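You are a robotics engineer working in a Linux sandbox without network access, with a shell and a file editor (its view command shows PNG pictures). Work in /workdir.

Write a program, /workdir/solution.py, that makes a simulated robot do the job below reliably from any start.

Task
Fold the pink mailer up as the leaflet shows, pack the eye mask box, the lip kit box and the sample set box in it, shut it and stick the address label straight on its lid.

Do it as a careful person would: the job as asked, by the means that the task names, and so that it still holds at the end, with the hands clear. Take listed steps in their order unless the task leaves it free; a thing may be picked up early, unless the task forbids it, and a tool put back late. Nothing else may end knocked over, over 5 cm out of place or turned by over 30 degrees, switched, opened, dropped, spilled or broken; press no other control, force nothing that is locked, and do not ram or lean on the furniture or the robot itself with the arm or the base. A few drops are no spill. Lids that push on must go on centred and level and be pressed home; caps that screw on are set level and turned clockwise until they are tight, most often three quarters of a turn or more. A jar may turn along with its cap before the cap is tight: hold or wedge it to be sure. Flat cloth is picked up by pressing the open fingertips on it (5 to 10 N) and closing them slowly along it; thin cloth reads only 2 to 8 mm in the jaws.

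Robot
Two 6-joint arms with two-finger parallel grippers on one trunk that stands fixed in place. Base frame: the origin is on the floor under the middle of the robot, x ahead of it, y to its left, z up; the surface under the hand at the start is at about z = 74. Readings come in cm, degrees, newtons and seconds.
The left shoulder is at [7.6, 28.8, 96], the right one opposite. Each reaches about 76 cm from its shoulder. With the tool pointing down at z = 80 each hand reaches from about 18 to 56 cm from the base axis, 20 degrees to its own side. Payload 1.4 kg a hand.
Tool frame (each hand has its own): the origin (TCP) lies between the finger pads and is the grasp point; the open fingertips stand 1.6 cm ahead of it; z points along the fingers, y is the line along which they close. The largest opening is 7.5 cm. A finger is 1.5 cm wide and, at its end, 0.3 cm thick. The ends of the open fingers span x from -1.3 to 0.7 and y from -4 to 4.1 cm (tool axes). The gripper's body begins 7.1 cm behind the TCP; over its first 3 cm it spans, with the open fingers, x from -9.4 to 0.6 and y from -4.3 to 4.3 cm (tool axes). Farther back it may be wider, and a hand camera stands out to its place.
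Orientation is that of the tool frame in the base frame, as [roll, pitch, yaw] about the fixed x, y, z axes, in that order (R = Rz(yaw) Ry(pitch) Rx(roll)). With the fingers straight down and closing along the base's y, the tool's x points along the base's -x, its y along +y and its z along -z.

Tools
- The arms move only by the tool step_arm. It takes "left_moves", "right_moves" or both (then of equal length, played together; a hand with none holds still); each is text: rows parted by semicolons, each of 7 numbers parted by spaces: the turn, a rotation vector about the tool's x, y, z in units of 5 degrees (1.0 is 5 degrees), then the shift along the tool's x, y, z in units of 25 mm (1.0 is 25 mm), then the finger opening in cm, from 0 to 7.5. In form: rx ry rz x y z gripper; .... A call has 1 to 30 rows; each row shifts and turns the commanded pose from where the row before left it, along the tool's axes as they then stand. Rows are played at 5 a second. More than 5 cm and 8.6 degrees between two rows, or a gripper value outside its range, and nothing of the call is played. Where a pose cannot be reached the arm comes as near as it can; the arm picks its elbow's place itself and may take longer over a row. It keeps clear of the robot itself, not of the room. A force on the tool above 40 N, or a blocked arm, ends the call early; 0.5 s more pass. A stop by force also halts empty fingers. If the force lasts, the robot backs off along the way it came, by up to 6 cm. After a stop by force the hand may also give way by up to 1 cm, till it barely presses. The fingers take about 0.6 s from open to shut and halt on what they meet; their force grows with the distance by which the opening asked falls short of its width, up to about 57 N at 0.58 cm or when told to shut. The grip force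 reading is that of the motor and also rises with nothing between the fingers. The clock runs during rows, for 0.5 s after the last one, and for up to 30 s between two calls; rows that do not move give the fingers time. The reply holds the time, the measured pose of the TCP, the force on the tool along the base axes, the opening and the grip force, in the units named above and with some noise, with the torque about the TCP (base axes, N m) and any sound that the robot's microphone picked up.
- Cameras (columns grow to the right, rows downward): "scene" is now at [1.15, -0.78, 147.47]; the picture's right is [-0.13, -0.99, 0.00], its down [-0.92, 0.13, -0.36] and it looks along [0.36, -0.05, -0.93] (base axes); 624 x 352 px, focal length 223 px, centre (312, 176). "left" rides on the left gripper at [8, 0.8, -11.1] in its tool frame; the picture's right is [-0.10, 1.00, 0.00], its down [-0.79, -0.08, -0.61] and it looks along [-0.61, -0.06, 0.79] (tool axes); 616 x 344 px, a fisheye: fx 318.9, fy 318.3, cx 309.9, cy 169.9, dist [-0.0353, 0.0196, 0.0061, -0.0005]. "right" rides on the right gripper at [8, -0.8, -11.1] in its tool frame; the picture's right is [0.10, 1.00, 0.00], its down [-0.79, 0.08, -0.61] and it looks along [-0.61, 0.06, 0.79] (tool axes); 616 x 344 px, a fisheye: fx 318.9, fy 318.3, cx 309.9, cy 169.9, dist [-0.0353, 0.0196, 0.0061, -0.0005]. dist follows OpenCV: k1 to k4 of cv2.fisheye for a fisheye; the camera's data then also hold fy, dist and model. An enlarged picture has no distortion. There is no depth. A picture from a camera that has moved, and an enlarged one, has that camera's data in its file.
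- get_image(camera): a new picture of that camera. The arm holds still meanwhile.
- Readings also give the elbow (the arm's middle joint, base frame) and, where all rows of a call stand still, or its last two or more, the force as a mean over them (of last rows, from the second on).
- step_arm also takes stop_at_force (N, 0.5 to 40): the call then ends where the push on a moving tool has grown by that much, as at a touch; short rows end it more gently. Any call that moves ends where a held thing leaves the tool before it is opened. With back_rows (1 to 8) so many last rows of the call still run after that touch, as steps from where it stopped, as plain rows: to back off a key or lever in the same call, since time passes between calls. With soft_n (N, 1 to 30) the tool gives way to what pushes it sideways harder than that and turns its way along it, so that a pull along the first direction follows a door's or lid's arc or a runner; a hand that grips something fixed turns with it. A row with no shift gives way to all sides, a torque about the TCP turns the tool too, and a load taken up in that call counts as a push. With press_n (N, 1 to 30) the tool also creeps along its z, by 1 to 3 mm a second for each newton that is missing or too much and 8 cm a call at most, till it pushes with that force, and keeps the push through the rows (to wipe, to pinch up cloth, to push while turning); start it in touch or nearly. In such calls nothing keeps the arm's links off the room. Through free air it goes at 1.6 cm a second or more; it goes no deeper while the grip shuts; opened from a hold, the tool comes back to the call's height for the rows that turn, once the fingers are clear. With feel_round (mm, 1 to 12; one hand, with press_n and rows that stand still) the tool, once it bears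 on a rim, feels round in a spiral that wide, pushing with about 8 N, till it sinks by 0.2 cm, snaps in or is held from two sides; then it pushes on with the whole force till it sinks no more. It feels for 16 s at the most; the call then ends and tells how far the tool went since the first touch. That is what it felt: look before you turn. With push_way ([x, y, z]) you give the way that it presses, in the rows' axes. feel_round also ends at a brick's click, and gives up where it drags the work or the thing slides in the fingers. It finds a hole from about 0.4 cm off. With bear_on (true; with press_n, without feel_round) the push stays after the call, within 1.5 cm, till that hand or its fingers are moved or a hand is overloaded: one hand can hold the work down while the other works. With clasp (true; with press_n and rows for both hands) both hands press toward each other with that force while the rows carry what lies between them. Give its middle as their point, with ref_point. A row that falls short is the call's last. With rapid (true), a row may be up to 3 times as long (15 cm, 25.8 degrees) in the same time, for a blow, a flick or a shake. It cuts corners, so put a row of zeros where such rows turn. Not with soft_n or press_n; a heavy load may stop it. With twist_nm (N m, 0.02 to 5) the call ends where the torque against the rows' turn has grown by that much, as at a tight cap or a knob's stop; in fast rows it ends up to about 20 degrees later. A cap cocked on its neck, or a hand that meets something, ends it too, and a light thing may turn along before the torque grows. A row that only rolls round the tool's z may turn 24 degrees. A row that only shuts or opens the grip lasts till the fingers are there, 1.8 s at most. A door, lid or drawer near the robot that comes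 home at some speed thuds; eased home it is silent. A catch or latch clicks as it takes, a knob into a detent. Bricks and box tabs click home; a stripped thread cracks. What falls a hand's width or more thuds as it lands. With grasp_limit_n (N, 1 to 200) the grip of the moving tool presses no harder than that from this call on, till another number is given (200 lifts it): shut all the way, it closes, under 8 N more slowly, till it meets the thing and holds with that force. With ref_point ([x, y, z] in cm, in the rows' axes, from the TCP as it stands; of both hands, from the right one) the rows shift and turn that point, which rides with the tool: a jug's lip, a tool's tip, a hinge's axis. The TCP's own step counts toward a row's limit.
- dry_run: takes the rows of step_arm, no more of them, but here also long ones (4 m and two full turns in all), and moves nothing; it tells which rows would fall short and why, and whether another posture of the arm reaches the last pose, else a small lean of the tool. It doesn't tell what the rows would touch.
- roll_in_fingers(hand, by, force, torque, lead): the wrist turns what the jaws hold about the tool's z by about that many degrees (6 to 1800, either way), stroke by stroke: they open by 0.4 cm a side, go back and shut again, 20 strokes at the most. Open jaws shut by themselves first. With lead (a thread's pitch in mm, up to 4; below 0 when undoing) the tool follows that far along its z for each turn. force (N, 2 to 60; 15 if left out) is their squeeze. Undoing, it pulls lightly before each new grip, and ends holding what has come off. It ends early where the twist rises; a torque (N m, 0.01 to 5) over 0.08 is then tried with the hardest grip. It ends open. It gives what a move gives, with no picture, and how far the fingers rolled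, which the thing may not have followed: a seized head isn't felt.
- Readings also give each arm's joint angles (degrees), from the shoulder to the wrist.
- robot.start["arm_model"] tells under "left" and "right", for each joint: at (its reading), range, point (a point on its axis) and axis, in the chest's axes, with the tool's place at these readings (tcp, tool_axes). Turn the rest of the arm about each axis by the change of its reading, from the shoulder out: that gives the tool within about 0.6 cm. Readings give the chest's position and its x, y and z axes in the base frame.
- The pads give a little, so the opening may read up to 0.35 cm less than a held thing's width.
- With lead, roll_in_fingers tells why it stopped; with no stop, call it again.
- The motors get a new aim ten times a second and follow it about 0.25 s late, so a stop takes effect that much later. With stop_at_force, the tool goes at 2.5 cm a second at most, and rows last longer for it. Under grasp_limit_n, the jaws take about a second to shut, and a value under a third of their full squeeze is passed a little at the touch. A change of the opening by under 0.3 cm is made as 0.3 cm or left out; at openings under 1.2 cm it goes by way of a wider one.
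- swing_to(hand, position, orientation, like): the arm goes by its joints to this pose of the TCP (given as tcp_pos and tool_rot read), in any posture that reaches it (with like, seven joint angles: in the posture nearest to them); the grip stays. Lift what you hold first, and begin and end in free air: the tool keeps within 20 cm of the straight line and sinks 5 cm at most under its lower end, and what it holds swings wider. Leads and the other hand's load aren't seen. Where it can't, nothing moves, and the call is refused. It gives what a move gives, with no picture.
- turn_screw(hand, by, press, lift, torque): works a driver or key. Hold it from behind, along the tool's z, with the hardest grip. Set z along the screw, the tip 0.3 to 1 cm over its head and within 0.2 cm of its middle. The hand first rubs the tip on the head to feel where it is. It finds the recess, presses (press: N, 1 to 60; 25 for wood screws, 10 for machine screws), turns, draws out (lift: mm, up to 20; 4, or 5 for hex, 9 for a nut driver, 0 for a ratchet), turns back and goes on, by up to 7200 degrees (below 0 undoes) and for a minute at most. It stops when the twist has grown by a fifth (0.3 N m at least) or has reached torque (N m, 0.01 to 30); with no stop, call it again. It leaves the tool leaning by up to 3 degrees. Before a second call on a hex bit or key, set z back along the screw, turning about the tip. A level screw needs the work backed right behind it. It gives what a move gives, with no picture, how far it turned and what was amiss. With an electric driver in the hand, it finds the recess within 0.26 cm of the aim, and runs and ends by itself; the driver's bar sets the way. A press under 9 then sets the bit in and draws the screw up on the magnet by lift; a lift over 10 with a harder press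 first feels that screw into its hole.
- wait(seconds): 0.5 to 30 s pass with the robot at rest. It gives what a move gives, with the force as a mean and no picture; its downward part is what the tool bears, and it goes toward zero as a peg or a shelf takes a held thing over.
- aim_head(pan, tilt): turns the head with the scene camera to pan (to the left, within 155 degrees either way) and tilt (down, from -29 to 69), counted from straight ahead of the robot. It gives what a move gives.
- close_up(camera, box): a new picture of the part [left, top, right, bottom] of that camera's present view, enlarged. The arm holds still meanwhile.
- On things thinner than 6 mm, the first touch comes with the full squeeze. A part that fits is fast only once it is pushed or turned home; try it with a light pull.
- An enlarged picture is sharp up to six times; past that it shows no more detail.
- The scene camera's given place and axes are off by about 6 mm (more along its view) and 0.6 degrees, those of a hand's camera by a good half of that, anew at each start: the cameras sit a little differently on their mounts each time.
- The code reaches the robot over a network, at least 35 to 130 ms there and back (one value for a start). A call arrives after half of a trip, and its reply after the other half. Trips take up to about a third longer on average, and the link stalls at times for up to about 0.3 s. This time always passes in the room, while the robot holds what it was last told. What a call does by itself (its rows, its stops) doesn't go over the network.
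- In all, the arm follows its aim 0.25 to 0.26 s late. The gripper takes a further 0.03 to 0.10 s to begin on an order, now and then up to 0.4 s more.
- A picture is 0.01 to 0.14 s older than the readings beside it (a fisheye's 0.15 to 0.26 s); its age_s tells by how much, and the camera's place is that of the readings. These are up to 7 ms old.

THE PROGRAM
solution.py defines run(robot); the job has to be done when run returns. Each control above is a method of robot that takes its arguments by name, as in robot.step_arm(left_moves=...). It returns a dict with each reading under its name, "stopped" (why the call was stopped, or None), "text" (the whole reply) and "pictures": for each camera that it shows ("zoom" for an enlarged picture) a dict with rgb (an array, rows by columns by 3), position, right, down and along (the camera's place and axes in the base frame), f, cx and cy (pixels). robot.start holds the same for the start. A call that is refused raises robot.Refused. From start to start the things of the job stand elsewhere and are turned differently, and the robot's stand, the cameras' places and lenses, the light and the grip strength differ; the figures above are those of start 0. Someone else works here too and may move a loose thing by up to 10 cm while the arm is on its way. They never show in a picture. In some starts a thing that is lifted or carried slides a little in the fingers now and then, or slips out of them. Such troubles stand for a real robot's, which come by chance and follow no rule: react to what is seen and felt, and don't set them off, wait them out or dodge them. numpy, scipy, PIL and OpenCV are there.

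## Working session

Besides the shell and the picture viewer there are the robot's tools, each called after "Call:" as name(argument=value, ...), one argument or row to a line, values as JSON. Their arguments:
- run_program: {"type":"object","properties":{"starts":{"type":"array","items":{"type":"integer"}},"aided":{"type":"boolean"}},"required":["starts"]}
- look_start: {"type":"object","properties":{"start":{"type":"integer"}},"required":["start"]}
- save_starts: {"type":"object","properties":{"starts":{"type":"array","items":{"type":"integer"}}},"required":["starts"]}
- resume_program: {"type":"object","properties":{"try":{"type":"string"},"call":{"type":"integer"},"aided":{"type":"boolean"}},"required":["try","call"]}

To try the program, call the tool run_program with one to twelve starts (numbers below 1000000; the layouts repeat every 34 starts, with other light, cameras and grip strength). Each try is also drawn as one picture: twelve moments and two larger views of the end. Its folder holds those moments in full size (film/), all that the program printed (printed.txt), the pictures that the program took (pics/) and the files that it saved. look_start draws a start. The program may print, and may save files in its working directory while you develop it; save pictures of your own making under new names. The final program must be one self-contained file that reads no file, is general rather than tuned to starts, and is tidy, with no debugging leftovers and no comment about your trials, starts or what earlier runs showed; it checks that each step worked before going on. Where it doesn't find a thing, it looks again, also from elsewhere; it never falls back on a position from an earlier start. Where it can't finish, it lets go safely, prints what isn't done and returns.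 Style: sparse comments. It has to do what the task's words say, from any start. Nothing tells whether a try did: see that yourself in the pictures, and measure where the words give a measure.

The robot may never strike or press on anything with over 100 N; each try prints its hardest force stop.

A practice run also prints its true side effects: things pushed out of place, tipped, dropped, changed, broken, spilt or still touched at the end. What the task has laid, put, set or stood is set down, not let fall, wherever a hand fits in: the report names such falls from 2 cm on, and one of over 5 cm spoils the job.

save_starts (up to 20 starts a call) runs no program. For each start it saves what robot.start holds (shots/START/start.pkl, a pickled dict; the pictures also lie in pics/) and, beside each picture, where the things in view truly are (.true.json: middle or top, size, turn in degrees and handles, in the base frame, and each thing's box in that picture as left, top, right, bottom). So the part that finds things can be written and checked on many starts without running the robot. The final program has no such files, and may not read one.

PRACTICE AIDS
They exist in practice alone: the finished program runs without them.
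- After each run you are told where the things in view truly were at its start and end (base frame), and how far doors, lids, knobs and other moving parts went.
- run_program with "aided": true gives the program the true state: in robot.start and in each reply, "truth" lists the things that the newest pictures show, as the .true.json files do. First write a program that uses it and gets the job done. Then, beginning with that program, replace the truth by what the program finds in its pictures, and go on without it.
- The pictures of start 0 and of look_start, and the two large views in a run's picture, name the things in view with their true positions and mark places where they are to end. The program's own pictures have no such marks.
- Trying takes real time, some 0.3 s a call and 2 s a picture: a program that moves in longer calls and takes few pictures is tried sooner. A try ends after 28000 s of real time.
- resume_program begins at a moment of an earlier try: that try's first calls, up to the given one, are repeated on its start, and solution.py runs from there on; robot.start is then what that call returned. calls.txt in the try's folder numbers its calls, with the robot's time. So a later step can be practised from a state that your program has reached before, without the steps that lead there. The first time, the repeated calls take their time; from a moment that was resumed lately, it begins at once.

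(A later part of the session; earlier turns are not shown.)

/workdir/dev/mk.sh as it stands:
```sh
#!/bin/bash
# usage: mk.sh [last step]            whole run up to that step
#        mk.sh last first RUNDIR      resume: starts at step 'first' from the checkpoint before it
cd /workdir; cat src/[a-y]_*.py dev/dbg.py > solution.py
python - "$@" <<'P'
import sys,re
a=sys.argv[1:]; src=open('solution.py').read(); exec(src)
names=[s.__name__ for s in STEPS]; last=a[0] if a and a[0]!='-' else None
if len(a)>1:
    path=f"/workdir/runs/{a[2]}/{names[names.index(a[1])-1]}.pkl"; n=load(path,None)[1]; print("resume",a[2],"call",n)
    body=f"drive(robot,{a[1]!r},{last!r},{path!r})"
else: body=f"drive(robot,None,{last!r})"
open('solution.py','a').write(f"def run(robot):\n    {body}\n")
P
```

View /workdir/m2.png

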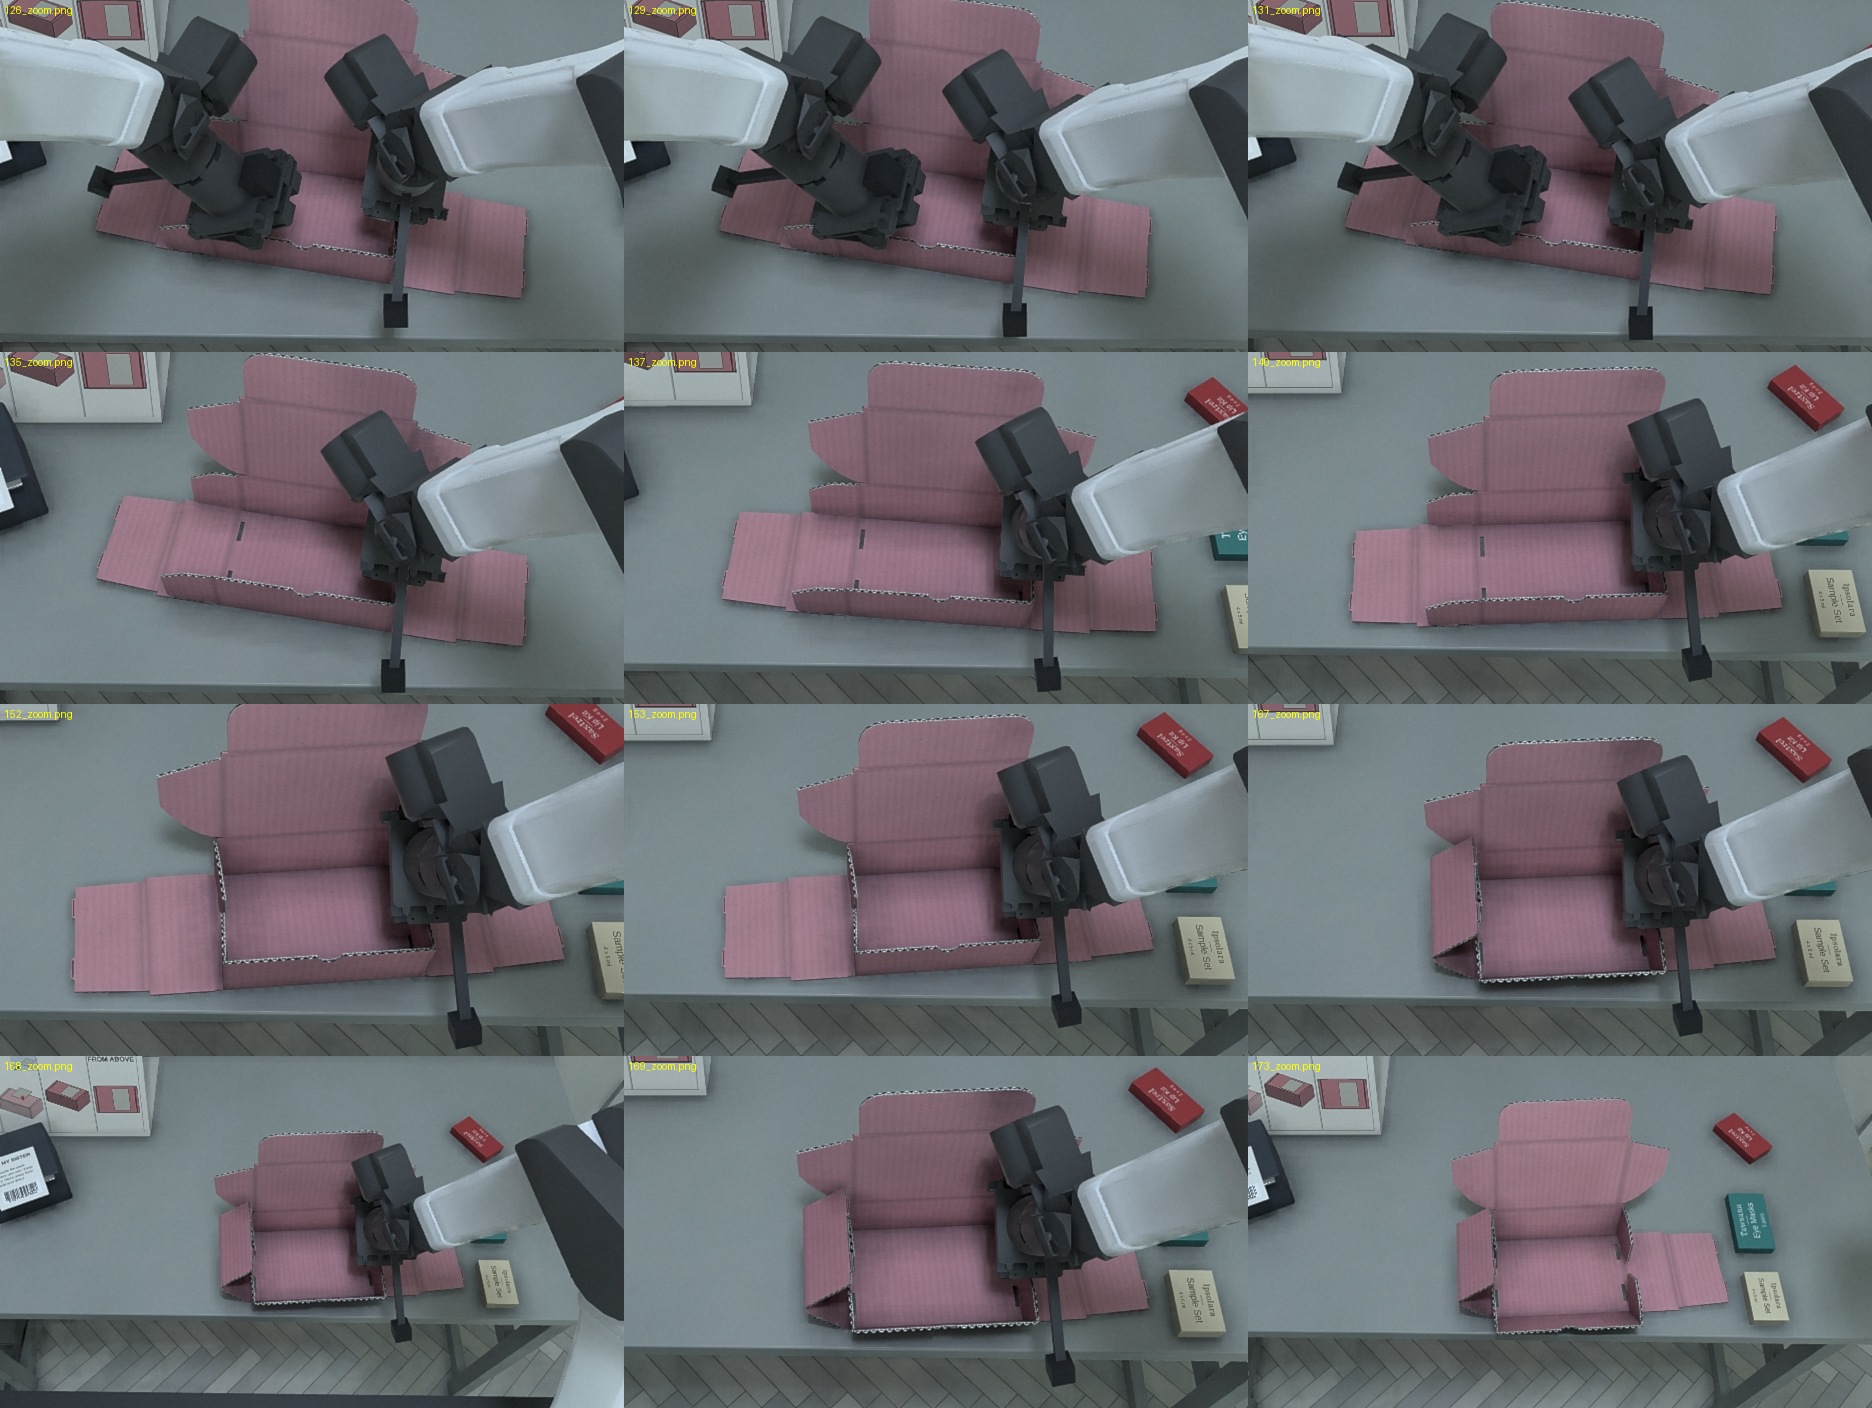

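```bash
cd /workdir && cat dev/dbg.py && cat src/d_model.py && cat src/z_run.py src/y_run.py
```

```text
import pickle, json, time, traceback
np.set_printoptions(suppress=True,linewidth=200,precision=2)
TRUE={"front wall":"front","back wall":"back","lid":"lid","tuck flap":"tuck"}
for s_,k_ in (("left","L"),("right","R")):
    for a_,b_ in (("outer wall","outer"),("wall top","top"),("inner wall","inner"),("front ear","earF"),("back ear","earB"),("lid wing","wing")): TRUE[s_+" "+a_]=b_+k_
def things(r):
    t=r.get("truth") or []
    return t.get("things",[]) if isinstance(t,dict) else t
def truth(r):
    out={}
    for t in things(r):
        if "now" in t and t["name"][12:] in TRUE: out[TRUE[t["name"][12:]]]=t["now"]
        if t["name"]=="pink mailer": out["M"]=(t["centre"],t["yaw"],t["tilt"])
    if "M" in out:
        c,yaw=V(*out["M"][0]),out["M"][1]
        for t in things(r):
            n=TRUE.get(t["name"][12:],""); w={"B":"back","F":"front"}.get(n[3:4])
            if n[:3]=="ear" and w not in out and out.get(n,0)>80 and "centre" in t:
                p=(V(*t["centre"])-c)@rz(yaw); out[w+"~"]=round(bearing((abs(p[1])-5.9,p[2]))-40.6)
    return out
def draw(view,m,color=(0,255,0),im=None):
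    if im is None: im=np.ascontiguousarray(view.pic["rgb"][:,:,::-1]).copy()
    for i,n in enumerate(NAMES):
        poly=np.array(PANELS[n][3]); pts=np.concatenate([np.linspace(a,b,8) for a,b in zip(poly,np.roll(poly,-1,0))])
        P=np.c_[pts,np.full(len(pts),0.15)]@m.Rs[i].T+m.ts[i]
        if ((P-view.eye)@view.axes[2]).min()<0.5: continue
        cv2.polylines(im,[np.round(view.px(P)*8).astype(np.int32)],True,color,1,cv2.LINE_AA,3)
    return im
class Fake:
    def __init__(s,start): s.start=start
def dump(obj,path,robot):
    class P(pickle.Pickler):
        def persistent_id(s,o):
            if o is robot: return "robot"
            if isinstance(o,type) and globals().get(o.__name__) is o: return o.__name__
    P(open(path,"wb")).dump(obj)
def load(path,robot):
    class U(pickle.Unpickler):
        def persistent_load(s,n): return robot if n=="robot" else globals()[n]
    return U(open(path,"rb")).load()
def save(job,name):
    r=job.rig; reply=r.reply; r.reply=dict(reply); dump((job,NCALL[0]),name+".pkl",r.robot); r.reply=reply
    print("SAVED",name,"call",NCALL[0],"t",r.reply.get("time_s"))
def restore(robot,path):
    job,NCALL[0]=load(path,robot); return job
NCALL=[0]; LAST={}; label_droop=[None]
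_call=Rig.call
STD=("time_s","left_","right_","left joints","right joints","chest","head pan")
def _logged(self,name,**a):
    NCALL[0]+=1; r=_call(self,name,**a)
    if name in("get_image","close_up"):
        if (a.get("camera")=="scene") or not LAST: LAST.clear()
        LAST.update(truth(r))
    else:
        LAST.clear()
        for l in r["text"].split("\n"):
            if l and not l.startswith(STD+("stops so far",)): print("   NOTE",NCALL[0],l[:260])
    return r
Rig.call=_logged
def tell(job,arm,tag="",finger=0):
    g=arm.goal; off=TIP+finger*g.grip/2*Y
    print(f"   {tag} [{NCALL[0]}] {arm.name} tip",job.m.local(arm.tip(finger)),"goal",job.m.local(g.p+g.R@off),"F",arm.force@job.m.R,"open",arm.opening)
def brief(t): return " ".join(f"{k}={x}" for k,x in sorted(t.items()) if k=="M" or abs(x)>2).replace(", ",",").replace(".0 "," ")
def see(job,tag="",uvz=(0,5,3),half=32):
    v=job.rig.scene_view(job.m(*uvz),half); print("   SEE",NCALL[0],tag,brief(truth(job.rig.reply))); return v
def peek(job,arm,tag=""):
    v=job.rig.hand_view(arm); print("   PEEK",NCALL[0],tag,brief(truth(job.rig.reply))); return v
def seen(job,views,fit,known,free):
    m=fit.mailer; t=dict(LAST); M=t.pop("M",None); free=free or {}
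    err=f"err {m.t[:2]-M[0][:2]} {wrap(m.yaw-M[1]):.0f} z{M[0][2]-74.1:.1f} tilt{M[2]}" if M else ""
    print(f"   LOOK {NCALL[0]} ({m.t[0]:.1f},{m.t[1]:.1f},{m.yaw:.0f}) moved {(m.t-known.t)[:2].round(1)} {wrap(m.yaw-known.yaw):.0f} share {fit.share:.2f}/{fit.count}",err,
          " ".join(f"{k}={m[k]:.0f}/{t[k]:.0f}" if k in t else f"{k}={m[k]:.0f}" for k in free),"|",brief({k:x for k,x in t.items() if k not in free and abs(x-m.angles.get(k,0))>4}))
    cv2.imwrite(f"fit{NCALL[0]:03d}.jpg",np.hstack([cv2.resize(draw(v,m),(624,352)) for v in views]))
def ltruth(job): return [(t["centre"],t["yaw"],t["tilt"]) for t in things(job.rig.reply) if t["name"]=="address label"]
_print=print; LOGF=[None]
def print(*a,**k):
    if LOGF[0]: _print(*a,**k,file=LOGF[0],flush=True)
    if not LOGF[0] or str(a[0]).startswith(("FAILED","DONE")): _print(*a,**k)
def drive(robot,first=None,last=None,path=None):
    LOGF[0]=open("log.txt","w")
    job=restore(robot,path) if path else Job(robot); names=[s.__name__ for s in STEPS]
    for step in STEPS[names.index(first) if first else 0:names.index(last)+1 if last else None]:
        print("STEP",step.__name__)
        try: step(job)
        except Exception as e:
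            print("FAILED",step.__name__,repr(e),"call",NCALL[0],[f"{f.name}:{f.lineno}" for f in traceback.extract_tb(e.__traceback__)][-4:]); save(job,"failed")
            try: see(job,"failed")
            except Exception: pass
            return job
        save(job,step.__name__)
    print("DONE")
    return job
def dlabel(v,l,c=(0,255,0),im=None):
    if im is None: im=np.ascontiguousarray(v.pic["rgb"][:,:,::-1]).copy()
    cv2.polylines(im,[np.round(v.px(np.array([l(a*3.5,b*4.75) for a,b in ((1,1),(1,-1),(-1,-1),(-1,1))]))*8).astype(np.int32)],True,c,1,cv2.LINE_AA,3); return im
def lseen(job,v,l,share,exp=None):
    print("   LABEL",NCALL[0],l.centre,round(bearing(l.R[:,0]),1),"share",round(share,2),*(["off",(l.centre-exp.centre)@exp.R,label_droop[0]] if exp else []),ltruth(job))
    if v: cv2.imwrite(f"fit{NCALL[0]:03d}.jpg",dlabel(v,l))
def spy(job,arm,point,half=6,tag=""):
    rig=job.rig; whole=rig.hand_view(arm); reach=319*half/np.linalg.norm(point-whole.eye)*whole.size/whole.size[1]
    mid=np.clip(whole.px(point),reach,whole.size-reach); box=np.r_[mid-reach,mid+reach].astype(int).tolist()
    v=View(rig.call("close_up",camera=arm.name,box=box)["pictures"]["zoom"],rig,arm); o=arm.other
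    print("   SPY",NCALL[0],tag,"tip",job.m.local(o.tip()),"goal",job.m.local(o.goal.p+o.goal.R@TIP),"open",o.opening,brief(truth(rig.reply)))
    im=draw(v,job.m); p,R=o.pose[:2]
    for k in(-1,1):
        P=p+V((0.6,k*o.opening/2,-3),(0.6,k*o.opening/2,1.6),(-0.5,k*o.opening/2,1.6),(-3.9,k*o.opening/2,-2))@R.T
        cv2.polylines(im,[np.round(v.px(P)*8).astype(np.int32)],False,(0,255,255),1,cv2.LINE_AA,3)
    cv2.imwrite(f"fit{NCALL[0]:03d}.jpg",im); return v
# The blank in flat coordinates: u along the floor, v towards the lid, z up from the table.
CARD = 0.3
WALL = 6.3


def _panels():
    ear = [(8.98, 6.25), (14.1, 6.25), (14.42, 6.6), (14.42, 10.4), (12.0, 11.72), (8.98, 11.98)]
    wing = [(8.18, 12.4), (9.3, 12.7), (10.4, 13.35), (11.5, 14.35), (12.5, 15.7), (13.5, 17.3),
            (13.5, 21.25), (8.18, 23.0)]
    tuck = [(7.72, 23.64), (7.72, 27.3), (7.55, 28.1), (7.1, 28.75), (6.5, 29.17), (5.7, 29.32)]

    def flip(outline, a, b=1):
        return [(a * u, b * v) for u, v in outline]

    def both(outline):
        return outline + flip(outline, -1)[::-1]

    # name: parent, point on the crease, its axis, outline
    out = {"floor": (None, (0, 0), (1, 0), both([(9.33, -5.9), (9.33, 5.9)])),
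           "front": ("floor", (0, -5.9), (-1, 0),
                     both([(9.0, -5.9), (9.0, -12.12), (1.05, -12.12), (0.85, -11.5), (0.35, -11.1)])),
           "back": ("floor", (0, 5.9), (1, 0), both([(9.0, 5.9), (9.0, 12.19)])),
           "lid": ("back", (0, 12.19), (1, 0), both([(8.18, 12.19), (8.18, 23.64)])),
           "tuck": ("lid", (0, 23.64), (1, 0), both(tuck))}
    for side, k in (("R", 1), ("L", -1)):
        for name, parent, u, outline in (
                ("outer", "floor", 9.33, [(9.33, -6.0), (15.63, -6.0), (15.63, 6.0), (9.33, 6.0)]),
                ("top", "outer" + side, 15.63, [(15.63, -5.6), (16.31, -5.6), (16.31, 5.6), (15.63, 5.6)]),
                ("inner", "top" + side, 16.31, [(16.31, -5.6), (22.42, -5.3), (22.42, 5.3), (16.31, 5.6)]),
                ("earF", "front", 8.98, flip(ear, 1, -1)), ("earB", "back", 8.98, ear), ("wing", "lid", 8.18, wing)):
            out[name + side] = (parent, (u * k, 0), (0, -k), flip(outline, k))
    return out


PANELS = _panels()
NAMES = list(PANELS)
CORNERS = np.cumsum([0] + [len(panel[3]) for panel in PANELS.values()])


def _carries():
    """carries[i, j]: the crease of panel i moves panel j."""
    out = np.eye(len(NAMES), dtype=bool)
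    for j, name in enumerate(NAMES[1:], 1):
        out[:, j] |= out[:, NAMES.index(PANELS[name][0])]
    return out


def _layout():
    ids = np.full((1000, 1000), -1, np.int8)
    for i, name in enumerate(NAMES):
        mask = np.zeros(ids.shape, np.uint8)
        cv2.fillPoly(mask, [np.round((np.array(PANELS[name][3]) + (25, 15)) * 320).astype(np.int32)], 1, shift=4)
        ids[mask > 0] = i
    return ids


CARRIES = _carries()
LAYOUT = _layout()


def panel_at(uv):
    cell = np.clip(np.round((uv + (25, 15)) * 20), 0, 999).astype(int)
    return LAYOUT[cell[..., 1], cell[..., 0]]


def _edge_samples(step=0.6):
    """Rows of: panel, u, v, outward direction, the panel across the crease or -1."""
    rows = []
    for i, name in enumerate(NAMES):
        outline = np.array(PANELS[name][3])
        for a, b in zip(outline, np.roll(outline, -1, 0)):
            count = max(1, int(np.linalg.norm(b - a) / step))
            normal = unit([(b - a)[1], (a - b)[0]])
            for t in (np.arange(count) + 0.5) / count:
                p = a + (b - a) * t
                out = normal if panel_at(p - 0.15 * normal) == i else -normal
                other = int(panel_at(p + 0.12 * out))
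                joined = other >= 0 and (PANELS[NAMES[other]][0] == name or PANELS[name][0] == NAMES[other])
                rows.append((i, *p, *out, other if joined else -1))
    return np.array(rows)


EDGES = _edge_samples()


class Mailer:
    """Pose of the mailer's floor and the angles of its creases."""

    def __init__(self, R, t, angles=None):
        self.R, self.t = R, np.array(t, float)
        self.angles = {**dict.fromkeys(NAMES[1:], 0.0), **(angles or {})}
        frames = {"floor": (self.R, self.t)}
        self.pivots, self.axes = np.zeros((2, len(NAMES), 3))
        for i, name in enumerate(NAMES[1:], 1):
            parent, point, axis, _ = PANELS[name]
            pivot, Q = V(*point, CARD / 2), turn(V(*axis, 0) * self.angles[name])
            R, t = frames[parent]
            frames[name] = R @ Q, t + R @ (pivot - Q @ pivot)
            self.pivots[i], self.axes[i] = R @ pivot + t, R @ V(*axis, 0)
        self.Rs, self.ts = (np.array(part) for part in zip(*frames.values()))

    @classmethod
    def lying(cls, x, y, yaw, angles=None):
        return cls(rz(yaw), V(x, y, TABLE), angles)

    def __call__(self, u, v, z=0.0):
        return self.t + self.R @ V(u, v, z)

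    def __getitem__(self, crease):
        return self.angles[crease]

    def local(self, points):
        return (np.asarray(points) - self.t) @ self.R

    @property
    def yaw(self):
        return bearing(self.R[:, 0])

    @property
    def centre(self):
        """The middle of the back wall's crease, about which the blank balances."""
        return self(0, 5.9)

    def frame(self, panel):
        return self.Rs[NAMES.index(panel)]

    def bent(self, **angles):
        return Mailer(self.R, self.t, {**self.angles, **angles})

    def placed(self, centre, R):
        return Mailer(R, centre - 5.9 * R[:, 1], self.angles)

    def towards(self, other, share):
        """That share of the way to the other's pose and angles."""
        moved = self.placed(self.centre + share * (other.centre - self.centre),
                            turn(share * rotvec(other.R @ self.R.T)) @ self.R)
        return moved.bent(**{name: a + share * (other[name] - a) for name, a in self.angles.items()})

    def rim(self):
        k = EDGES[::3, 0].astype(int)
        return np.einsum("nij,nj->ni", self.Rs[k, :, :2], EDGES[::3, 1:3]) + self.ts[k]

    def outlines(self):
        """The corners of all panels, panel after panel."""
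        return np.vstack([np.array(PANELS[name][3]) @ R.T[:2] + t + CARD / 2 * R[:, 2]
                          for name, R, t in zip(NAMES, self.Rs, self.ts)])

    def on(self, panel, u, v, z=CARD / 2):
        i = NAMES.index(panel)
        return self.Rs[i] @ V(u, v, z) + self.ts[i]

    def blocks(self, *panels):
        out = []
        for name in panels or NAMES:
            outline = np.array(PANELS[name][3])
            low, high = outline.min(0), outline.max(0)
            out.append(Block(self.on(name, *(low + high) / 2), self.frame(name), V(*(high - low) / 2, CARD / 2)))
        return out

    def first_hit(self, eye, points, skip=None):
        """Along the rays from the eye through the points: the nearest panel and its range (1 at the point)."""
        start = np.einsum("kji,kj->ki", self.Rs, eye - self.ts)
        way = (points - eye) @ self.Rs
        reach = (CARD / 2 - start[:, None, 2]) / np.where(np.abs(way[..., 2]) < 1e-6, 1e-6, way[..., 2])
        hit = panel_at(start[:, None, :2] + reach[..., None] * way[..., :2]) == np.arange(len(NAMES))[:, None]
        if skip is not None:
            hit[skip, np.arange(len(points))] = False
        reach = np.where(hit & (reach > 0), reach, np.inf)
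        best = reach.min(0)
        return np.where(np.isfinite(best), reach.argmin(0), -1), best


def let_go(job):
    """Lower a shut hand till it touches, then open both hands and take them out of the way."""
    trouble = (Failed, job.rig.robot.Refused)
    for arm in (job.left, job.right):
        with suppress(*trouble):
            if arm.grip < PINCHED:
                job.rig.go(arm, arm.pose.opened(0).moved((TABLE + 1 - arm.tip()[2]) * Z), speed=0.5, stop_at_force=10)
        with suppress(*trouble):
            release(job, arm, opening=min(arm.opening + 2.5, 7.5))
        with suppress(*trouble):
            job.park(arm)


def run(robot):
    job = Job(robot)
    to_do = {
        "fold the mailer": (survey, choose_places, clear_cartons, fetch_blank, crease_back_wall, raise_front_wall,
                            clamp_walls, left_side, right_side),
        "pack the boxes": (pack,),
        "shut the lid": (fold_wings, tuck_in),
        "stick on the label": (stick_label,),
    }
    try:
        for name in list(to_do):
            for step in to_do[name]:
                step(job)
            del to_do[name]
    except (Failed, robot.Refused) as reason:
        let_go(job)
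        print(f"Stopped: {reason}. Not done: {', '.join(to_do)}.")
    else:
        print("The mailer is folded, packed, shut and labelled.")
STEPS = [survey, choose_places, clear_cartons, fetch_blank, crease_back_wall, raise_front_wall, clamp_walls, left_side, right_side, pack, fold_wings, tuck_in, stick_label]
```

```bash
cd /workdir && cat src/b_arm.py && grep -n "def at" -A12 src/a_geo.py && grep -n "def fit_creases" -A45 src/e_fit.py
```

```text
class Arm:
    """Kinematics of one arm, with the errors between its readings and its true pose."""
    USED = [0, 1, 3, 4, 5, 6]
    # joint zeros, mount of the arm, mount of the camera (degrees, cm)
    SPREAD = V(1.2, 1.2, 1.2, 1.8, 1.3, 2.2, .3, .3, .3, .6, .6, .05, .3, .3, .3, .25, .25, .25)
    SAG = V(0, 0.09, 0.15, 0.25, 0.45, 0)
    FRICTION = V(0.3, 0.7, 0.45, 0.45, 0.45, 0.35)
    STIFFNESS = V(1.4, 1.4, 1.4, 0.175, 0.175, 0.175)
    HAND = V(*[(x, y, -8.6, 1.5) for x in (-7.9, -4.4, -0.9) for y in (-3, 0, 3)], (-4.4, 0, -13, 3.3),
             (-4.4, 0, -17, 3.3), (-3, 0, -5, 2.5), (1.5, 0, -13.5, 1), (5, 0, -12.7, 1), (8.5, 0, -12, 1.9))
    FINGER = V((0, 0.2, 1.1, 0.5), (-0.7, 0.4, -0.8, 1.1), (-1.6, 0.6, -3, 1.7))
    # The spheres round the hand that the robot keeps off its own body, y in openings; the last one is the camera.
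    GUARD = np.vstack([np.linspace(a, b, 6) for a, b in (
        ((-3.8, 0, -18.4, 4.3), (-6.7, 0, -8.6, 5.4)), ((-6.7, 0, -8.6, 5.4), (-2.3, 0, -8.2, 5.2)),
        ((-2, -0.5, -6, 4.2), (0, -0.5, 0.9, 1.5)), ((-2, 0.5, -6, 4.2), (0, 0.5, 0.9, 1.5)),
        ((0, 0, -14, 2.5), (8.6, 0, -12.5, 2.5)))])

    def __init__(self, name, start):
        model, chest = start["arm_model"][name], V(*start["chest position"])
        self.name = name
        self.side = 1 if name == "left" else -1
        self.zero = np.array(model["at"])[self.USED]
        self.limits = np.array(model["range"])[self.USED]
        self.points = np.array(model["point"])[self.USED] + chest
        self.axes = np.array([unit(model["axis"][i]) for i in self.USED])
        self.tcp = model["tcp"] + chest
        u, _, vt = np.linalg.svd(np.array(model["tool_axes"]).T)
        self.tool = u @ vt
        self.error = np.zeros(len(self.SPREAD))
        self.q = self.zero.copy()
        self.read(start)
        self.sync(self.read_p, self.read_R)
        self.grip = float(np.clip(self.opening, 0, 7.5))
        self.adrift = False
        self.other = None
        self.rest = at(V(24, 42 * self.side, 100), ori(20 * self.side), 7.5).freely()

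    def forward(self, q):
        R, t, points, axes = np.eye(3), np.zeros(3), [], []
        for axis, point, angle in zip(self.axes, self.points, q - self.zero):
            points.append(R @ point + t)
            axes.append(R @ axis)
            Q = turn(axis * angle)
            t = t + R @ (point - Q @ point)
            R = R @ Q
        return R @ self.tcp + t, R @ self.tool, np.array(points), np.array(axes)

    def inverse(self, p, R, q=None, margin=0.0):
        """Joint angles for a pose and how far they miss it."""
        if q is None:
            heading = self.axes[0, 2] * bearing(p - 24 * R[:, 2] - self.points[0])
            q = V(heading, 35, 110, 20, 90, 0)
        for _ in range(40):
            p1, R1, points, axes = self.forward(q)
            miss = np.r_[p - p1, 20 * cv2.Rodrigues(R @ R1.T)[0].ravel()]
            if np.linalg.norm(miss) < 0.005:
                break
            J = np.r_[np.cross(axes, p1 - points).T, 20 * axes.T]
            step = np.degrees(np.linalg.solve(J.T @ J + 0.3 * np.eye(6), J.T @ miss))
            step *= min(1, 20 / np.abs(step).max())
            q = np.clip(q + step, self.limits[:, 0] + margin, self.limits[:, 1] - margin)
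            q[2] = max(q[2], 22)
        return q, float(np.linalg.norm(miss))

    def sag(self, q):
        p, R, points, axes = self.forward(q)
        masses = ((points[1:3].mean(0), 2, 0.9), (points[2:4].mean(0), 3, 1.2),
                  (points[4], 4, 0.4), (p - 11 * R[:, 2], 6, 0.9))
        torque = np.zeros(6)
        for centre, joints, kg in masses:
            torque[:joints] -= 0.098 * kg * np.cross(axes, centre - points)[:joints, 2]
        return self.SAG * (torque - V(0, 7, 0, 0, 0, 0))

    def true_pose(self, q, error=None):
        e = self.error if error is None else error
        p, R = self.forward(q + e[:6] + self.sag(q))[:2]
        Q = turn(e[9:12])
        return self.points[0] + e[6:9] + Q @ (p - self.points[0]), Q @ R

    def joints_for(self, pose, near=None):
        """Joint readings at which the hand truly has this pose, and by how much it falls short."""
        e, Q = self.error, turn(self.error[9:12])
        p = self.points[0] + Q.T @ (pose.p - self.points[0] - e[6:9])
        q, miss = self.inverse(p, Q.T @ pose.R, None if near is None else near + e[:6], -5.0)
        q = q - e[:6] - self.sag(q)
        return q, miss + np.maximum(0, np.maximum(self.limits[:, 0] + 1.5 - q, q - self.limits[:, 1] + 1.5)).sum()

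    def links(self, q):
        """Spheres (centres, radii) along the forearm, the wrist, the hand, its fingers and its camera."""
        p, R, points, _ = self.forward(q)
        hand = p + V((-3.8, 0, -18.4), (-4.4, 0, -9), (-3, 0, -5), TIP, (0, 0, -14), (8.5, 0, -12)) @ R.T
        ends = ((points[2], 6.0, points[3], 6.0), (points[3], 4.7, points[4], 4.7), (hand[0], 4.3, hand[1], 5.3),
                (hand[2], 3.0, hand[3], 0.0), (hand[4], 1.5, hand[5], 1.5))
        spheres = np.vstack([np.linspace(np.r_[a, r], np.r_[b, s], 7) for a, r, b, s in ends])
        return spheres[:, :3], spheres[:, 3]

    def hull(self, q, grip=None):
        """Spheres (centres, radii) that fill the arm from its elbow on; with the fingers if their opening is given."""
        p, R = self.true_pose(q)
        points, hand = self.forward(q)[2], self.HAND
        if grip is not None:
            hand = np.vstack([hand, *[(self.FINGER + (0, grip / 2, 0, 0)) * (1, k, 1, 1) for k in (-1, 1)]])
        arm = np.vstack([np.linspace(points[2], points[3], 6), np.linspace(points[3], points[4], 3)])
        return np.vstack([arm, p + hand[:, :3] @ R.T]), np.r_[np.full(len(arm), 4.0), hand[:, 3]]

    def outline(self):
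        """Spheres (centre, radius) that cover the whole arm as it stands."""
        points = self.forward(self.q)[2]
        upper = np.linspace(np.r_[points[1], 5.5], np.r_[points[2], 7.5], 7)
        return np.vstack([upper, np.c_[self.links(self.q)]])

    def clearance(self, q, blocks, grip=None):
        centres, radii = self.hull(q, grip)
        return (distance(blocks, centres) - radii).min() if blocks else np.inf

    def gap(self, q, other_q):
        (a, r), (b, s) = self.links(q), self.other.links(other_q)
        return (np.linalg.norm(a[:, None] - b, axis=2) - r[:, None] - s).min()

    def room(self, q, grip):
        """How far the arm stays from the trunk, its own upper arm, the table and the ends of its joints' ranges."""
        p, R, points, _ = self.forward(q)
        centres, radii = self.links(q)
        guard = p + (self.GUARD[:, :3] * (1, grip, 1)) @ R.T
        trunk = distance([TRUNK], np.vstack([centres[:14], guard])) - np.r_[radii[:14] + 1, self.GUARD[:, 3]]
        upper = np.linalg.norm(np.linspace(points[1], points[2], 12) - guard[-1], axis=1) - 7.5
        table = (centres[:, 2] - radii - TABLE)[np.r_[0:21, 28:35]]
        # The force reading runs wild where the elbow is all but shut.
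        joints = min(*(q - self.limits[:, 0]), *(self.limits[:, 1] - q), self.limits[2, 1] - 9 - q[2])
        return min(trunk.min(), upper.min(), table.min(), joints / 3)

    def rate(self, poses, blocks=(), other_q=None, floor=0.0):
        """The least room along the poses; below zero where they are out of reach. It stops at the floor."""
        q, worst = None, np.inf
        for pose in poses:
            q, miss = self.joints_for(pose, q)
            worst = min(worst, self.room(q, pose.grip or 0), self.clearance(q, blocks)) if miss < 0.1 else -miss
            if other_q is not None:
                worst = min(worst, self.gap(q, other_q))
            if worst < floor:
                break
        return worst

    def read(self, reply):
        self.read_p = V(*reply[self.name + "_tcp_pos"])
        self.read_R = Rotation.from_euler("xyz", reply[self.name + "_tool_rot"], degrees=True).as_matrix()
        joints = np.array(reply[self.name + "_joint angles"])[self.USED]
        self.q = self.inverse(self.read_p, self.read_R, joints, -5.0)[0]
        self.opening, self.squeeze = reply[self.name + "_opening"], reply[self.name + "_gripper_force"]
        self.force = V(*reply[self.name + "_contact_force"])

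    def sync(self, p, R):
        self.sent = (p, R)
        self.aim = self.inverse(p, R, self.q, -5.0)[0]
        self.lead, self.push = np.zeros(6), np.zeros(3)

    @property
    def pose(self):
        return Pose(*self.true_pose(self.q), self.opening)

    @property
    def goal(self):
        return Pose(*self.true_pose(self.aim), self.grip, self.push)

    def tip(self, finger=0):
        p, R, opening = self.pose[:3]
        return p + R @ (TIP + finger * opening / 2 * Y)

    def counts(self, way, speed, spin):
        """How many steps each leg of the way takes."""
        legs = zip([self.goal, *way], way)
        return [int(np.ceil(max(np.linalg.norm(b.p - a.p) / speed, np.linalg.norm(rotvec(a.R.T @ b.R)) / spin,
                                np.linalg.norm(b.push - a.push) / 3.5, 0.5) - 0.02)) for a, b in legs]

    def plan(self, way, counts, blocks):
        """Evenly spaced steps along the way: joint readings, opening and push."""
        last, q, out = self.goal, self.aim, []
        for pose, count in zip(way, counts):
            pose = pose._replace(grip=last.grip) if pose.grip is None else pose
            if pose.free:
                out += self.travel(q, last.grip, pose, blocks)
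                last, q = pose, out[-1][0]
                continue
            swing = rotvec(last.R.T @ pose.R)
            for k in np.arange(1, count + 1) / count:
                q, miss = self.joints_for(Pose(last.p + k * (pose.p - last.p), last.R @ turn(k * swing)), q)
                if miss > 3.0:
                    raise Failed(f"the {self.name} hand cannot reach {np.round(pose.p)}")
                out.append((np.clip(q, self.limits[:, 0] + 1.5, self.limits[:, 1] - 1.5),
                            last.grip + k * (pose.grip - last.grip), last.push + k * (pose.push - last.push)))
            last = pose
        return out

    def sweep(self, stops):
        """Joint angles, a row apart, straight from stop to stop."""
        out = []
        for q, end in zip(stops, stops[1:]):
            hands = [self.forward(q + k * (end - q))[:2] for k in np.linspace(0, 1, 9)]
            fastest = max(max(np.linalg.norm(b[0] - a[0]) / 3.6, np.linalg.norm(rotvec(a[1].T @ b[1])) / 6.5)
                          for a, b in zip(hands, hands[1:]))
            out += list(np.linspace(q, end, int(8 * fastest) + 2)[1:])
        return out

    def travel(self, q, grip, pose, blocks):
        """Steps that take the joints from q to the pose, higher up where something is in the way."""
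        low, high = self.limits[:, 0] + 1.5, self.limits[:, 1] - 1.5
        end, miss = self.joints_for(pose)
        if miss > 3.0:
            raise Failed(f"the {self.name} hand cannot reach {np.round(pose.p)}")
        end, wide = np.clip(end, low, high), max(grip, pose.grip)

        def spare(joints):
            return min(self.clearance(joints, blocks, wide), self.gap(joints, self.other.aim),
                       self.room(joints, wide) + 1.5)

        def raised(joints, height, back):
            p, R = self.forward(joints)[:2]
            return self.inverse(p + height * Z - back * R[:, 2], R, joints, 4.0)[0]

        def routes():
            yield []
            for height, back in ((6, 0), (3, 6), (13, 0), (12, 8), (22, 0)):
                up, down = raised(q, height, back), raised(end, height, back)
                yield from ([down], [up], [up, down], [up, self.joints_for(self.rest)[0], down])

        enough, best = min(2.5, spare(q) - 0.2, spare(end) - 0.2), (-np.inf, None)
        for vias in routes():
            path = self.sweep([q, *vias, end])
            best = max(best, (min(map(spare, path)), path), key=lambda option: option[0])
            if best[0] >= enough:
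                break
        grips = np.linspace(grip, pose.grip, len(best[1]) + 1)[1:]
        return [(joints, opening, np.zeros(3)) for joints, opening in zip(best[1], grips)]

    def rows(self, steps):
        """Rows for step_arm; each joint is led by its friction and by the push that it has to give."""
        out = []
        for q, grip, push in steps:
            p, R, points, axes = self.forward(q)
            torque = np.cross(axes, p + R @ TIP - points) / 100 @ np.c_[push, self.push]
            give, before = (torque / self.STIFFNESS[:, None]).T
            self.lead = np.clip(self.lead + 4 * (q - self.aim) + give - before, -self.FRICTION, self.FRICTION)
            p, R = self.forward(np.clip(q + self.lead + give, self.limits[:, 0] + 0.5, self.limits[:, 1] - 0.5))[:2]
            p0, R0 = self.sent
            swing, shift = rotvec(R0.T @ R), R0.T @ (p - p0)
            part = 1 / max(1, np.linalg.norm(swing) / 8.5, np.linalg.norm(shift) / 4.9)
            p, R = p0 + part * R0 @ shift, R0 @ turn(part * swing)
            row = np.r_[part * swing / 5, part * shift / 2.5, np.clip(grip, 0, 7.5)]
            out.append(" ".join(f"{x:.4f}" for x in row))
            self.sent, self.aim, self.grip, self.push = (p, R), q, grip, push
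        return "; ".join(out)


class Rig:
    """The robot, moved and read in true coordinates."""
    HEAD_SPREAD = V(.45, .45, .7, .45, .45, .45)

    def __init__(self, robot):
        self.robot = robot
        self.left, self.right = (Arm(name, robot.start) for name in HANDS)
        self.arms = {"left": self.left, "right": self.right}
        self.left.other, self.right.other = self.right, self.left
        self.obstacles = list
        self.head_error = np.zeros(6)
        self.scene = robot.start["pictures"]["scene"]
        self.reply = robot.start
        self.clicks = 0

    def call(self, name, **args):
        self.reply = getattr(self.robot, name)(**args)
        for arm in self.arms.values():
            if arm.name + "_tcp_pos" in self.reply:
                arm.read(self.reply)
        return self.reply

    def move(self, ways, speed=3.0, spin=6.5, together=False, **options):
        """Play the ways {arm: [poses]}; speed in cm and spin in degrees a row. together: pose for pose in step."""
        for arm, way in ways.items():
            if arm.adrift and way[0].free:
                self.resync(arm)
        counts = {arm: arm.counts(way, speed, spin) for arm, way in ways.items()}
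        if together:
            counts = dict.fromkeys(ways, np.max(list(counts.values()), 0))
        plans = {arm: arm.plan(way, counts[arm], self.obstacles()) for arm, way in ways.items()}
        count, done = max(map(len, plans.values())), 0
        plans = {arm: steps + steps[-1:] * (count - len(steps)) for arm, steps in plans.items()}
        while done < count:
            idle = {arm: [(arm.aim, arm.grip, arm.push)] * 2 for arm in self.arms.values() if arm not in plans}
            reply = self.play({arm: steps[done:done + 30] for arm, steps in plans.items()}, **options)
            short = re.search(r"out of reach[^:]*: row (\d+)", reply["text"])
            if not reply["stopped"]:
                for arm in plans if short else ():
                    self.resync(arm)
                if max(map(float, re.findall(r"short by ([\d.]+) cm", reply["text"])), default=0) > 2.5:
                    return False
                done += int(short[1]) if short else 30
                continue
            if idle:
                self.play(idle)
            slip = re.search(r"row (\d+)[^:]*: the held thing left", reply["text"])
            if not slip:
                return False
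            done += max(int(slip[1]) - 1, 1)
        return True

    def play(self, plans, **options):
        moves = {arm.name + "_moves": arm.rows(steps) for arm, steps in plans.items()}
        reply = self.call("step_arm", **moves, **options)
        self.clicks += reply["text"].count("click")
        # A stop sets the commands of both hands to their readings.
        for arm in self.arms.values() if reply["stopped"] else ():
            arm.sync(arm.read_p, arm.read_R)
            arm.adrift = True
        return reply

    def go(self, arm, *way, **options):
        return self.move({arm: way}, **options)

    def grip(self, arm, opening, limit=200):
        """Work the fingers alone and wait for them."""
        self.play({arm: [(arm.aim, opening, arm.push)] * 2}, grasp_limit_n=limit)
        return arm.opening

    def settle(self, arm, pose):
        """Go to a pose in free air and take out what the joints' friction leaves of the way."""
        self.go(arm, pose)
        for _ in range(2):
            miss = pose.p + pose.R @ TIP - arm.tip()
            if np.linalg.norm(miss) > 0.15:
                self.go(arm, arm.goal.moved(0.6 * miss))

    def resync(self, arm):
        """Command the present pose outright, since rows only add to a command that is no longer known exactly."""
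        p, R = arm.forward(arm.q)[:2]
        arm.sync(p, R)
        try:
            self.call("swing_to", hand=arm.name, position=p.tolist(), like=np.insert(arm.q, 2, 0).tolist(),
                      orientation=Rotation.from_matrix(R).as_euler("xyz", degrees=True).tolist())
            arm.adrift = False
        except self.robot.Refused:
            arm.adrift = True

    def hand_view(self, arm):
        return View(self.call("get_image", camera=arm.name)["pictures"][arm.name], self, arm)

    def scene_view(self, centre=None, half=None):
        """The whole scene, or an enlargement that spans half (cm) to each side of the centre."""
        if centre is None:
            self.scene = self.call("get_image", camera="scene")["pictures"]["scene"]
            return View(self.scene, self)
        whole = View(self.scene, self)
        reach = self.scene["f"] * half / ((centre - whole.eye) @ whole.axes[2]) * whole.size / whole.size[0]
        middle = np.clip(whole.px(centre), reach, whole.size - reach)
        box = np.r_[middle - reach, middle + reach].astype(int).tolist()
        return View(self.call("close_up", camera="scene", box=box)["pictures"]["zoom"], self)


113:def at(point, R, grip=None, finger=0, push=np.zeros(3)):
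114-    """Pose with a fingertip (finger = +-1) or the middle of both tips at the point."""
115-    offset = TIP + (finger * grip / 2 * Y if finger else 0)
116-    return Pose(np.asarray(point, float) - R @ offset, R, grip, push)
117-
118-
119-def looking_at(point, R, reach):
120-    """Pose in which a hand's camera shows the point from that far, above the open fingers."""
121-    return Pose(point - R @ (V(8, 0, -11.1) + reach * unit(V(-0.42, 0, 0.9))), R, 7.5)
122-
123-
124-def tool(along, closing):
125-    """Orientation with the fingers pointing along one direction and the tool's y nearest to the other."""
238:def fit_creases(views, m, shift, spin, free, lift):
239-    """Fit the mailer, and again from where a scan in the first view puts its looser creases."""
240-    fit = fit_mailer(views, m, shift, spin, free, lift=lift)
241-    loose = [name for name in NAMES if free.get(name, 0) >= 4]
242-    if not loose:
243-        return fit
244-    silhouette, m = Silhouette(views[0], m), Mailer(fit.mailer.R, fit.mailer.t, m.angles)
245-    for name in loose:
246-        m = silhouette.best_angle(m, name, free[name])
247-    return fit_mailer(views, m, shift, spin, {name: min(spread, 3) for name, spread in free.items()},
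248-                      lift=lift, reaches=(1.2, 0.8, 0.5, 0.35))
249-
250-
```

```bash
cd /workdir && ls runs/*/clamp_walls.pkl runs/*/left_side.pkl | tail -30 | tr '\n' ' '; grep -l "outerL=[0-9]*/\|outerR=[0-9]*/" runs/*/log.txt | tail -20; grep -n "class Silhouette" -A60 src/e_fit.py; bash dev/mk.sh left_side
```

```text
runs/120_start148/clamp_walls.pkl runs/120_start148/left_side.pkl runs/121_start149/clamp_walls.pkl runs/121_start149/left_side.pkl runs/121_start150/clamp_walls.pkl runs/121_start150/left_side.pkl runs/121_start151/clamp_walls.pkl runs/121_start151/left_side.pkl runs/121_start152/clamp_walls.pkl runs/121_start152/left_side.pkl runs/121_start153/clamp_walls.pkl runs/121_start153/left_side.pkl runs/121_start154/clamp_walls.pkl runs/121_start154/left_side.pkl runs/121_start155/clamp_walls.pkl runs/121_start155/left_side.pkl runs/121_start156/clamp_walls.pkl runs/121_start156/left_side.pkl runs/121_start157/clamp_walls.pkl runs/121_start157/left_side.pkl runs/121_start158/clamp_walls.pkl runs/121_start158/left_side.pkl runs/121_start159/clamp_walls.pkl runs/121_start159/left_side.pkl runs/121_start160/clamp_walls.pkl runs/121_start160/left_side.pkl runs/124_start13610/clamp_walls.pkl runs/124_start510004/clamp_walls.pkl runs/127_start510004/left_side.pkl runs/135_start199/clamp_walls.pkl 192:class Silhouette:
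193-    """Rates a mailer by the pink that it covers (cm2) and by the corrugated cut edges that it runs along (cm)."""
194-
195-    def __init__(self, view, m):
196-        self.view, depth = view, np.linalg.norm(m.centre - view.eye)
197-        evidence = cv2.resize(pinkness(view), None, fx=0.5, fy=0.5, interpolation=cv2.INTER_AREA)
198-        rays = view.rays(np.stack(np.meshgrid(*[np.arange(0, n, 8) + 4 for n in view.size]), -1))
199-        behind = cv2.resize(np.uint8(view.hidden(view.eye + 1.2 * depth * rays)), evidence.shape[::-1])
200-        self.evidence = np.where((behind > 0) & (evidence < 0), 0, evidence) * (2 * depth / view.pic["f"]) ** 2
201-        grey, kernel = np.log(view.pic["rgb"].mean(-1, dtype=np.float32) + 20), np.ones((5, 5), np.uint8)
202-        dashes = [cv2.dilate(cv2.morphologyEx(grey, op, kernel), kernel[:3, :3])
203-                  for op in (cv2.MORPH_TOPHAT, cv2.MORPH_BLACKHAT)]
204-        self.dashes = cv2.GaussianBlur(np.clip(np.minimum(*dashes) / 0.15 - 0.4, 0, 1), (0, 0), 1.2)
205-
206-    def cover(self, outlines):
207-        mask = np.zeros(self.evidence.shape, np.uint8)
208-        for outline in np.split(np.round(4 * self.view.px(outlines)).astype(np.int32), CORNERS[1:-1]):
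209-            cv2.fillPoly(mask, [outline], 1, shift=3)
210-        return self.evidence[mask > 0].sum()
211-
212-    def cuts(self, m, crease):
213-        edges = EDGES[(EDGES[:, 5] < 0) & CARRIES[NAMES.index(crease), EDGES[:, 0].astype(int)]]
214-        k, eye = edges[:, 0].astype(int), self.view.eye
215-        points = np.einsum("nij,nj->ni", m.Rs[k], np.c_[edges[:, 1:3], np.full(len(k), CARD / 2)]) + m.ts[k]
216-        facing = (np.einsum("nij,nj->ni", m.Rs[k, :, :2], edges[:, 3:5]) * (eye - points)).sum(1) > 15
217-        shown = facing & self.view.sees(points) & (m.first_hit(eye, points, k)[1] > 0.995)
218-        return 0.6 * self.view.sample(self.dashes, self.view.px(points)[None])[0] @ shown
219-
220-    def best_angle(self, m, crease, spread):
221-        """The mailer with that crease at its likeliest angle."""
222-        def score(change):
223-            bent = m.bent(**{crease: m[crease] + change})
224-            return 0.3 * self.cover(bent.outlines()) + 2 * self.cuts(bent, crease) - 0.4 * (change / spread) ** 2
225-
226-        changes = np.linspace(-3.5, 3.5, 29 if spread < 14 else 57) * spread
227-        return m.bent(**{crease: m[crease] + max(changes, key=score)})
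228-
229-    def best_place(self, m):
230-        """The mailer shifted and turned on the table till it covers the pink best."""
231-        corners, x = m.outlines() - m.centre, np.zeros(3)
232-        for step, count in ((3.5, 3), (1.6, 2), (0.7, 2)):
233-            x = max(x + step * np.mgrid[[slice(-count, count + 1)] * 3].reshape(3, -1).T * (1, 1, 3.5),
234-                    key=lambda x: self.cover(m.centre + V(*x[:2], 0) + corners @ rz(x[2]).T))
235-        return m.placed(m.centre + V(*x[:2], 0), rz(x[2]) @ m.R)
236-
237-
238-def fit_creases(views, m, shift, spin, free, lift):
239-    """Fit the mailer, and again from where a scan in the first view puts its looser creases."""
240-    fit = fit_mailer(views, m, shift, spin, free, lift=lift)
241-    loose = [name for name in NAMES if free.get(name, 0) >= 4]
242-    if not loose:
243-        return fit
244-    silhouette, m = Silhouette(views[0], m), Mailer(fit.mailer.R, fit.mailer.t, m.angles)
245-    for name in loose:
246-        m = silhouette.best_angle(m, name, free[name])
247-    return fit_mailer(views, m, shift, spin, {name: min(spread, 3) for name, spread in free.items()},
248-                      lift=lift, reaches=(1.2, 0.8, 0.5, 0.35))
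249-
250-
```

Call:
run_program(
  starts=[268],
  aided=true,
)

```text
start 268: the program ran to its end; ended at 339 s after 163 calls; force stops 0; side effects: parcel right front ear is still touched; parcel right back ear is still touched; picture: runs/148_start268/film.png
truly, at the start (base frame, cm): pink mailer middle [39.9, 2.8, 74.1], turned -101.0 degrees; eye mask box middle [63.2, -18.2, 74.8], turned 13.0 degrees; pink mailer inside top [40.3, 2.7, 74.3], turned -101.0 degrees; lip kit box middle [62.4, -37.7, 74.8], turned 35.0 degrees; sample set box middle [52.5, -30.5, 74.8], turned -93.0 degrees; address label middle [48.7, 35.8, 81.5], turned -64.0 degrees; pink mailer right inner wall middle [36.1, -16.3, 74.1], turned to 0.0 degrees (shut 90.0, open 0.0); pink mailer right wall top middle [36.8, -12.9, 74.1], turned to 0.0 degrees (shut 90.0, open 0.0); pink mailer right outer wall middle [37.4, -9.5, 74.1], turned to -0.0 degrees (shut 90.0, open 0.0); pink mailer right back ear middle [46.4, -10.4, 74.1], turned to 0.0 degrees (shut 90.0, open 0.0); pink mailer right front ear middle [28.9, -6.9, 74.1], turned to -0.0 degrees (shut 90.0, open 0.0); label feeder middle [51.9, 37.4, 77.7], turned -64.0 degrees; pink mailer right lid wing middle [55.5, -11.1, 74.1], turned to 0.0 degrees (shut 90.0, open 0.0); pink mailer back wall middle [48.8, 1.0, 74.1], turned to -0.0 degrees (shut 90.0, open 0.0); pink mailer front wall middle [31.0, 4.5, 74.1], turned to 0.0 degrees (shut 90.0, open 0.0); pink mailer left inner wall middle [43.7, 21.8, 74.1], turned to 0.0 degrees (shut 90.0, open 0.0)
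truly, at the end (base frame, cm): pink mailer middle [39.2, -8.3, 74.2], turned -86.0 degrees; eye mask box middle [46.8, -36.1, 74.8], turned 1.0 degrees; pink mailer inside top [39.6, -8.3, 74.3], turned -86.0 degrees; lip kit box middle [62.4, -37.7, 74.8], turned 35.0 degrees; sample set box middle [35.1, -35.7, 74.8], turned -179.0 degrees; address label middle [48.7, 35.8, 81.5], turned -64.0 degrees; pink mailer left front ear middle [35.3, 0.4, 77.2], turned to 89.5 degrees (shut 90.0, open 0.0); pink mailer left outer wall middle [38.6, 1.0, 77.3], turned to 89.6 degrees (shut 90.0, open 0.0); pink mailer left inner wall middle [38.6, 0.3, 77.4], turned to 96.1 degrees (shut 90.0, open 0.0); pink mailer right front ear middle [36.6, -17.4, 77.2], turned to 92.7 degrees (shut 90.0, open 0.0); pink mailer right back ear middle [43.4, -16.9, 77.3], turned to 92.3 degrees (shut 90.0, open 0.0); pink mailer left wall top middle [38.6, 0.7, 80.5], turned to 83.2 degrees (shut 90.0, open 0.0); pink mailer right outer wall middle [40.1, -20.8, 74.2], turned to 0.7 degrees (shut 90.0, open 0.0); pink mailer left back ear middle [42.1, 0.9, 77.3], turned to 89.7 degrees (shut 90.0, open 0.0); pink mailer right wall top middle [40.4, -24.3, 74.3], turned to 0.4 degrees (shut 90.0, open 0.0); pink mailer front wall middle [33.4, -8.7, 77.3], turned to 89.8 degrees (shut 90.0, open 0.0)
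truly, parts that move: pink mailer right inner wall turns from 90 (shut) to 0 (open) degrees: 0 at the start, 0 to 0.3 on the way, 0.3 at the end; pink mailer right wall top turns from 90 (shut) to 0 (open) degrees: 0 at the start, 0 to 0.4 on the way, 0.4 at the end; pink mailer right outer wall turns from 90 (shut) to 0 (open) degrees: -0 at the start, -2.6 to 3.1 on the way, 0.7 at the end; pink mailer right back ear turns from 90 (shut) to 0 (open) degrees: 0 at the start, 0 to 146.4 on the way, 92.3 at the end; pink mailer right front ear turns from 90 (shut) to 0 (open) degrees: -0 at the start, -0 to 172 on the way, 92.7 at the end; pink mailer right lid wing turns from 90 (shut) to 0 (open) degrees: 0 at the start, -18.5 to 0.2 on the way, -7.7 at the end; pink mailer back wall turns from 90 (shut) to 0 (open) degrees: -0 at the start, -1.1 to 136.8 on the way, 85.8 at the end; pink mailer front wall turns from 90 (shut) to 0 (open) degrees: 0 at the start, 0 to 90.3 on the way, 89.8 at the end
DONE
```

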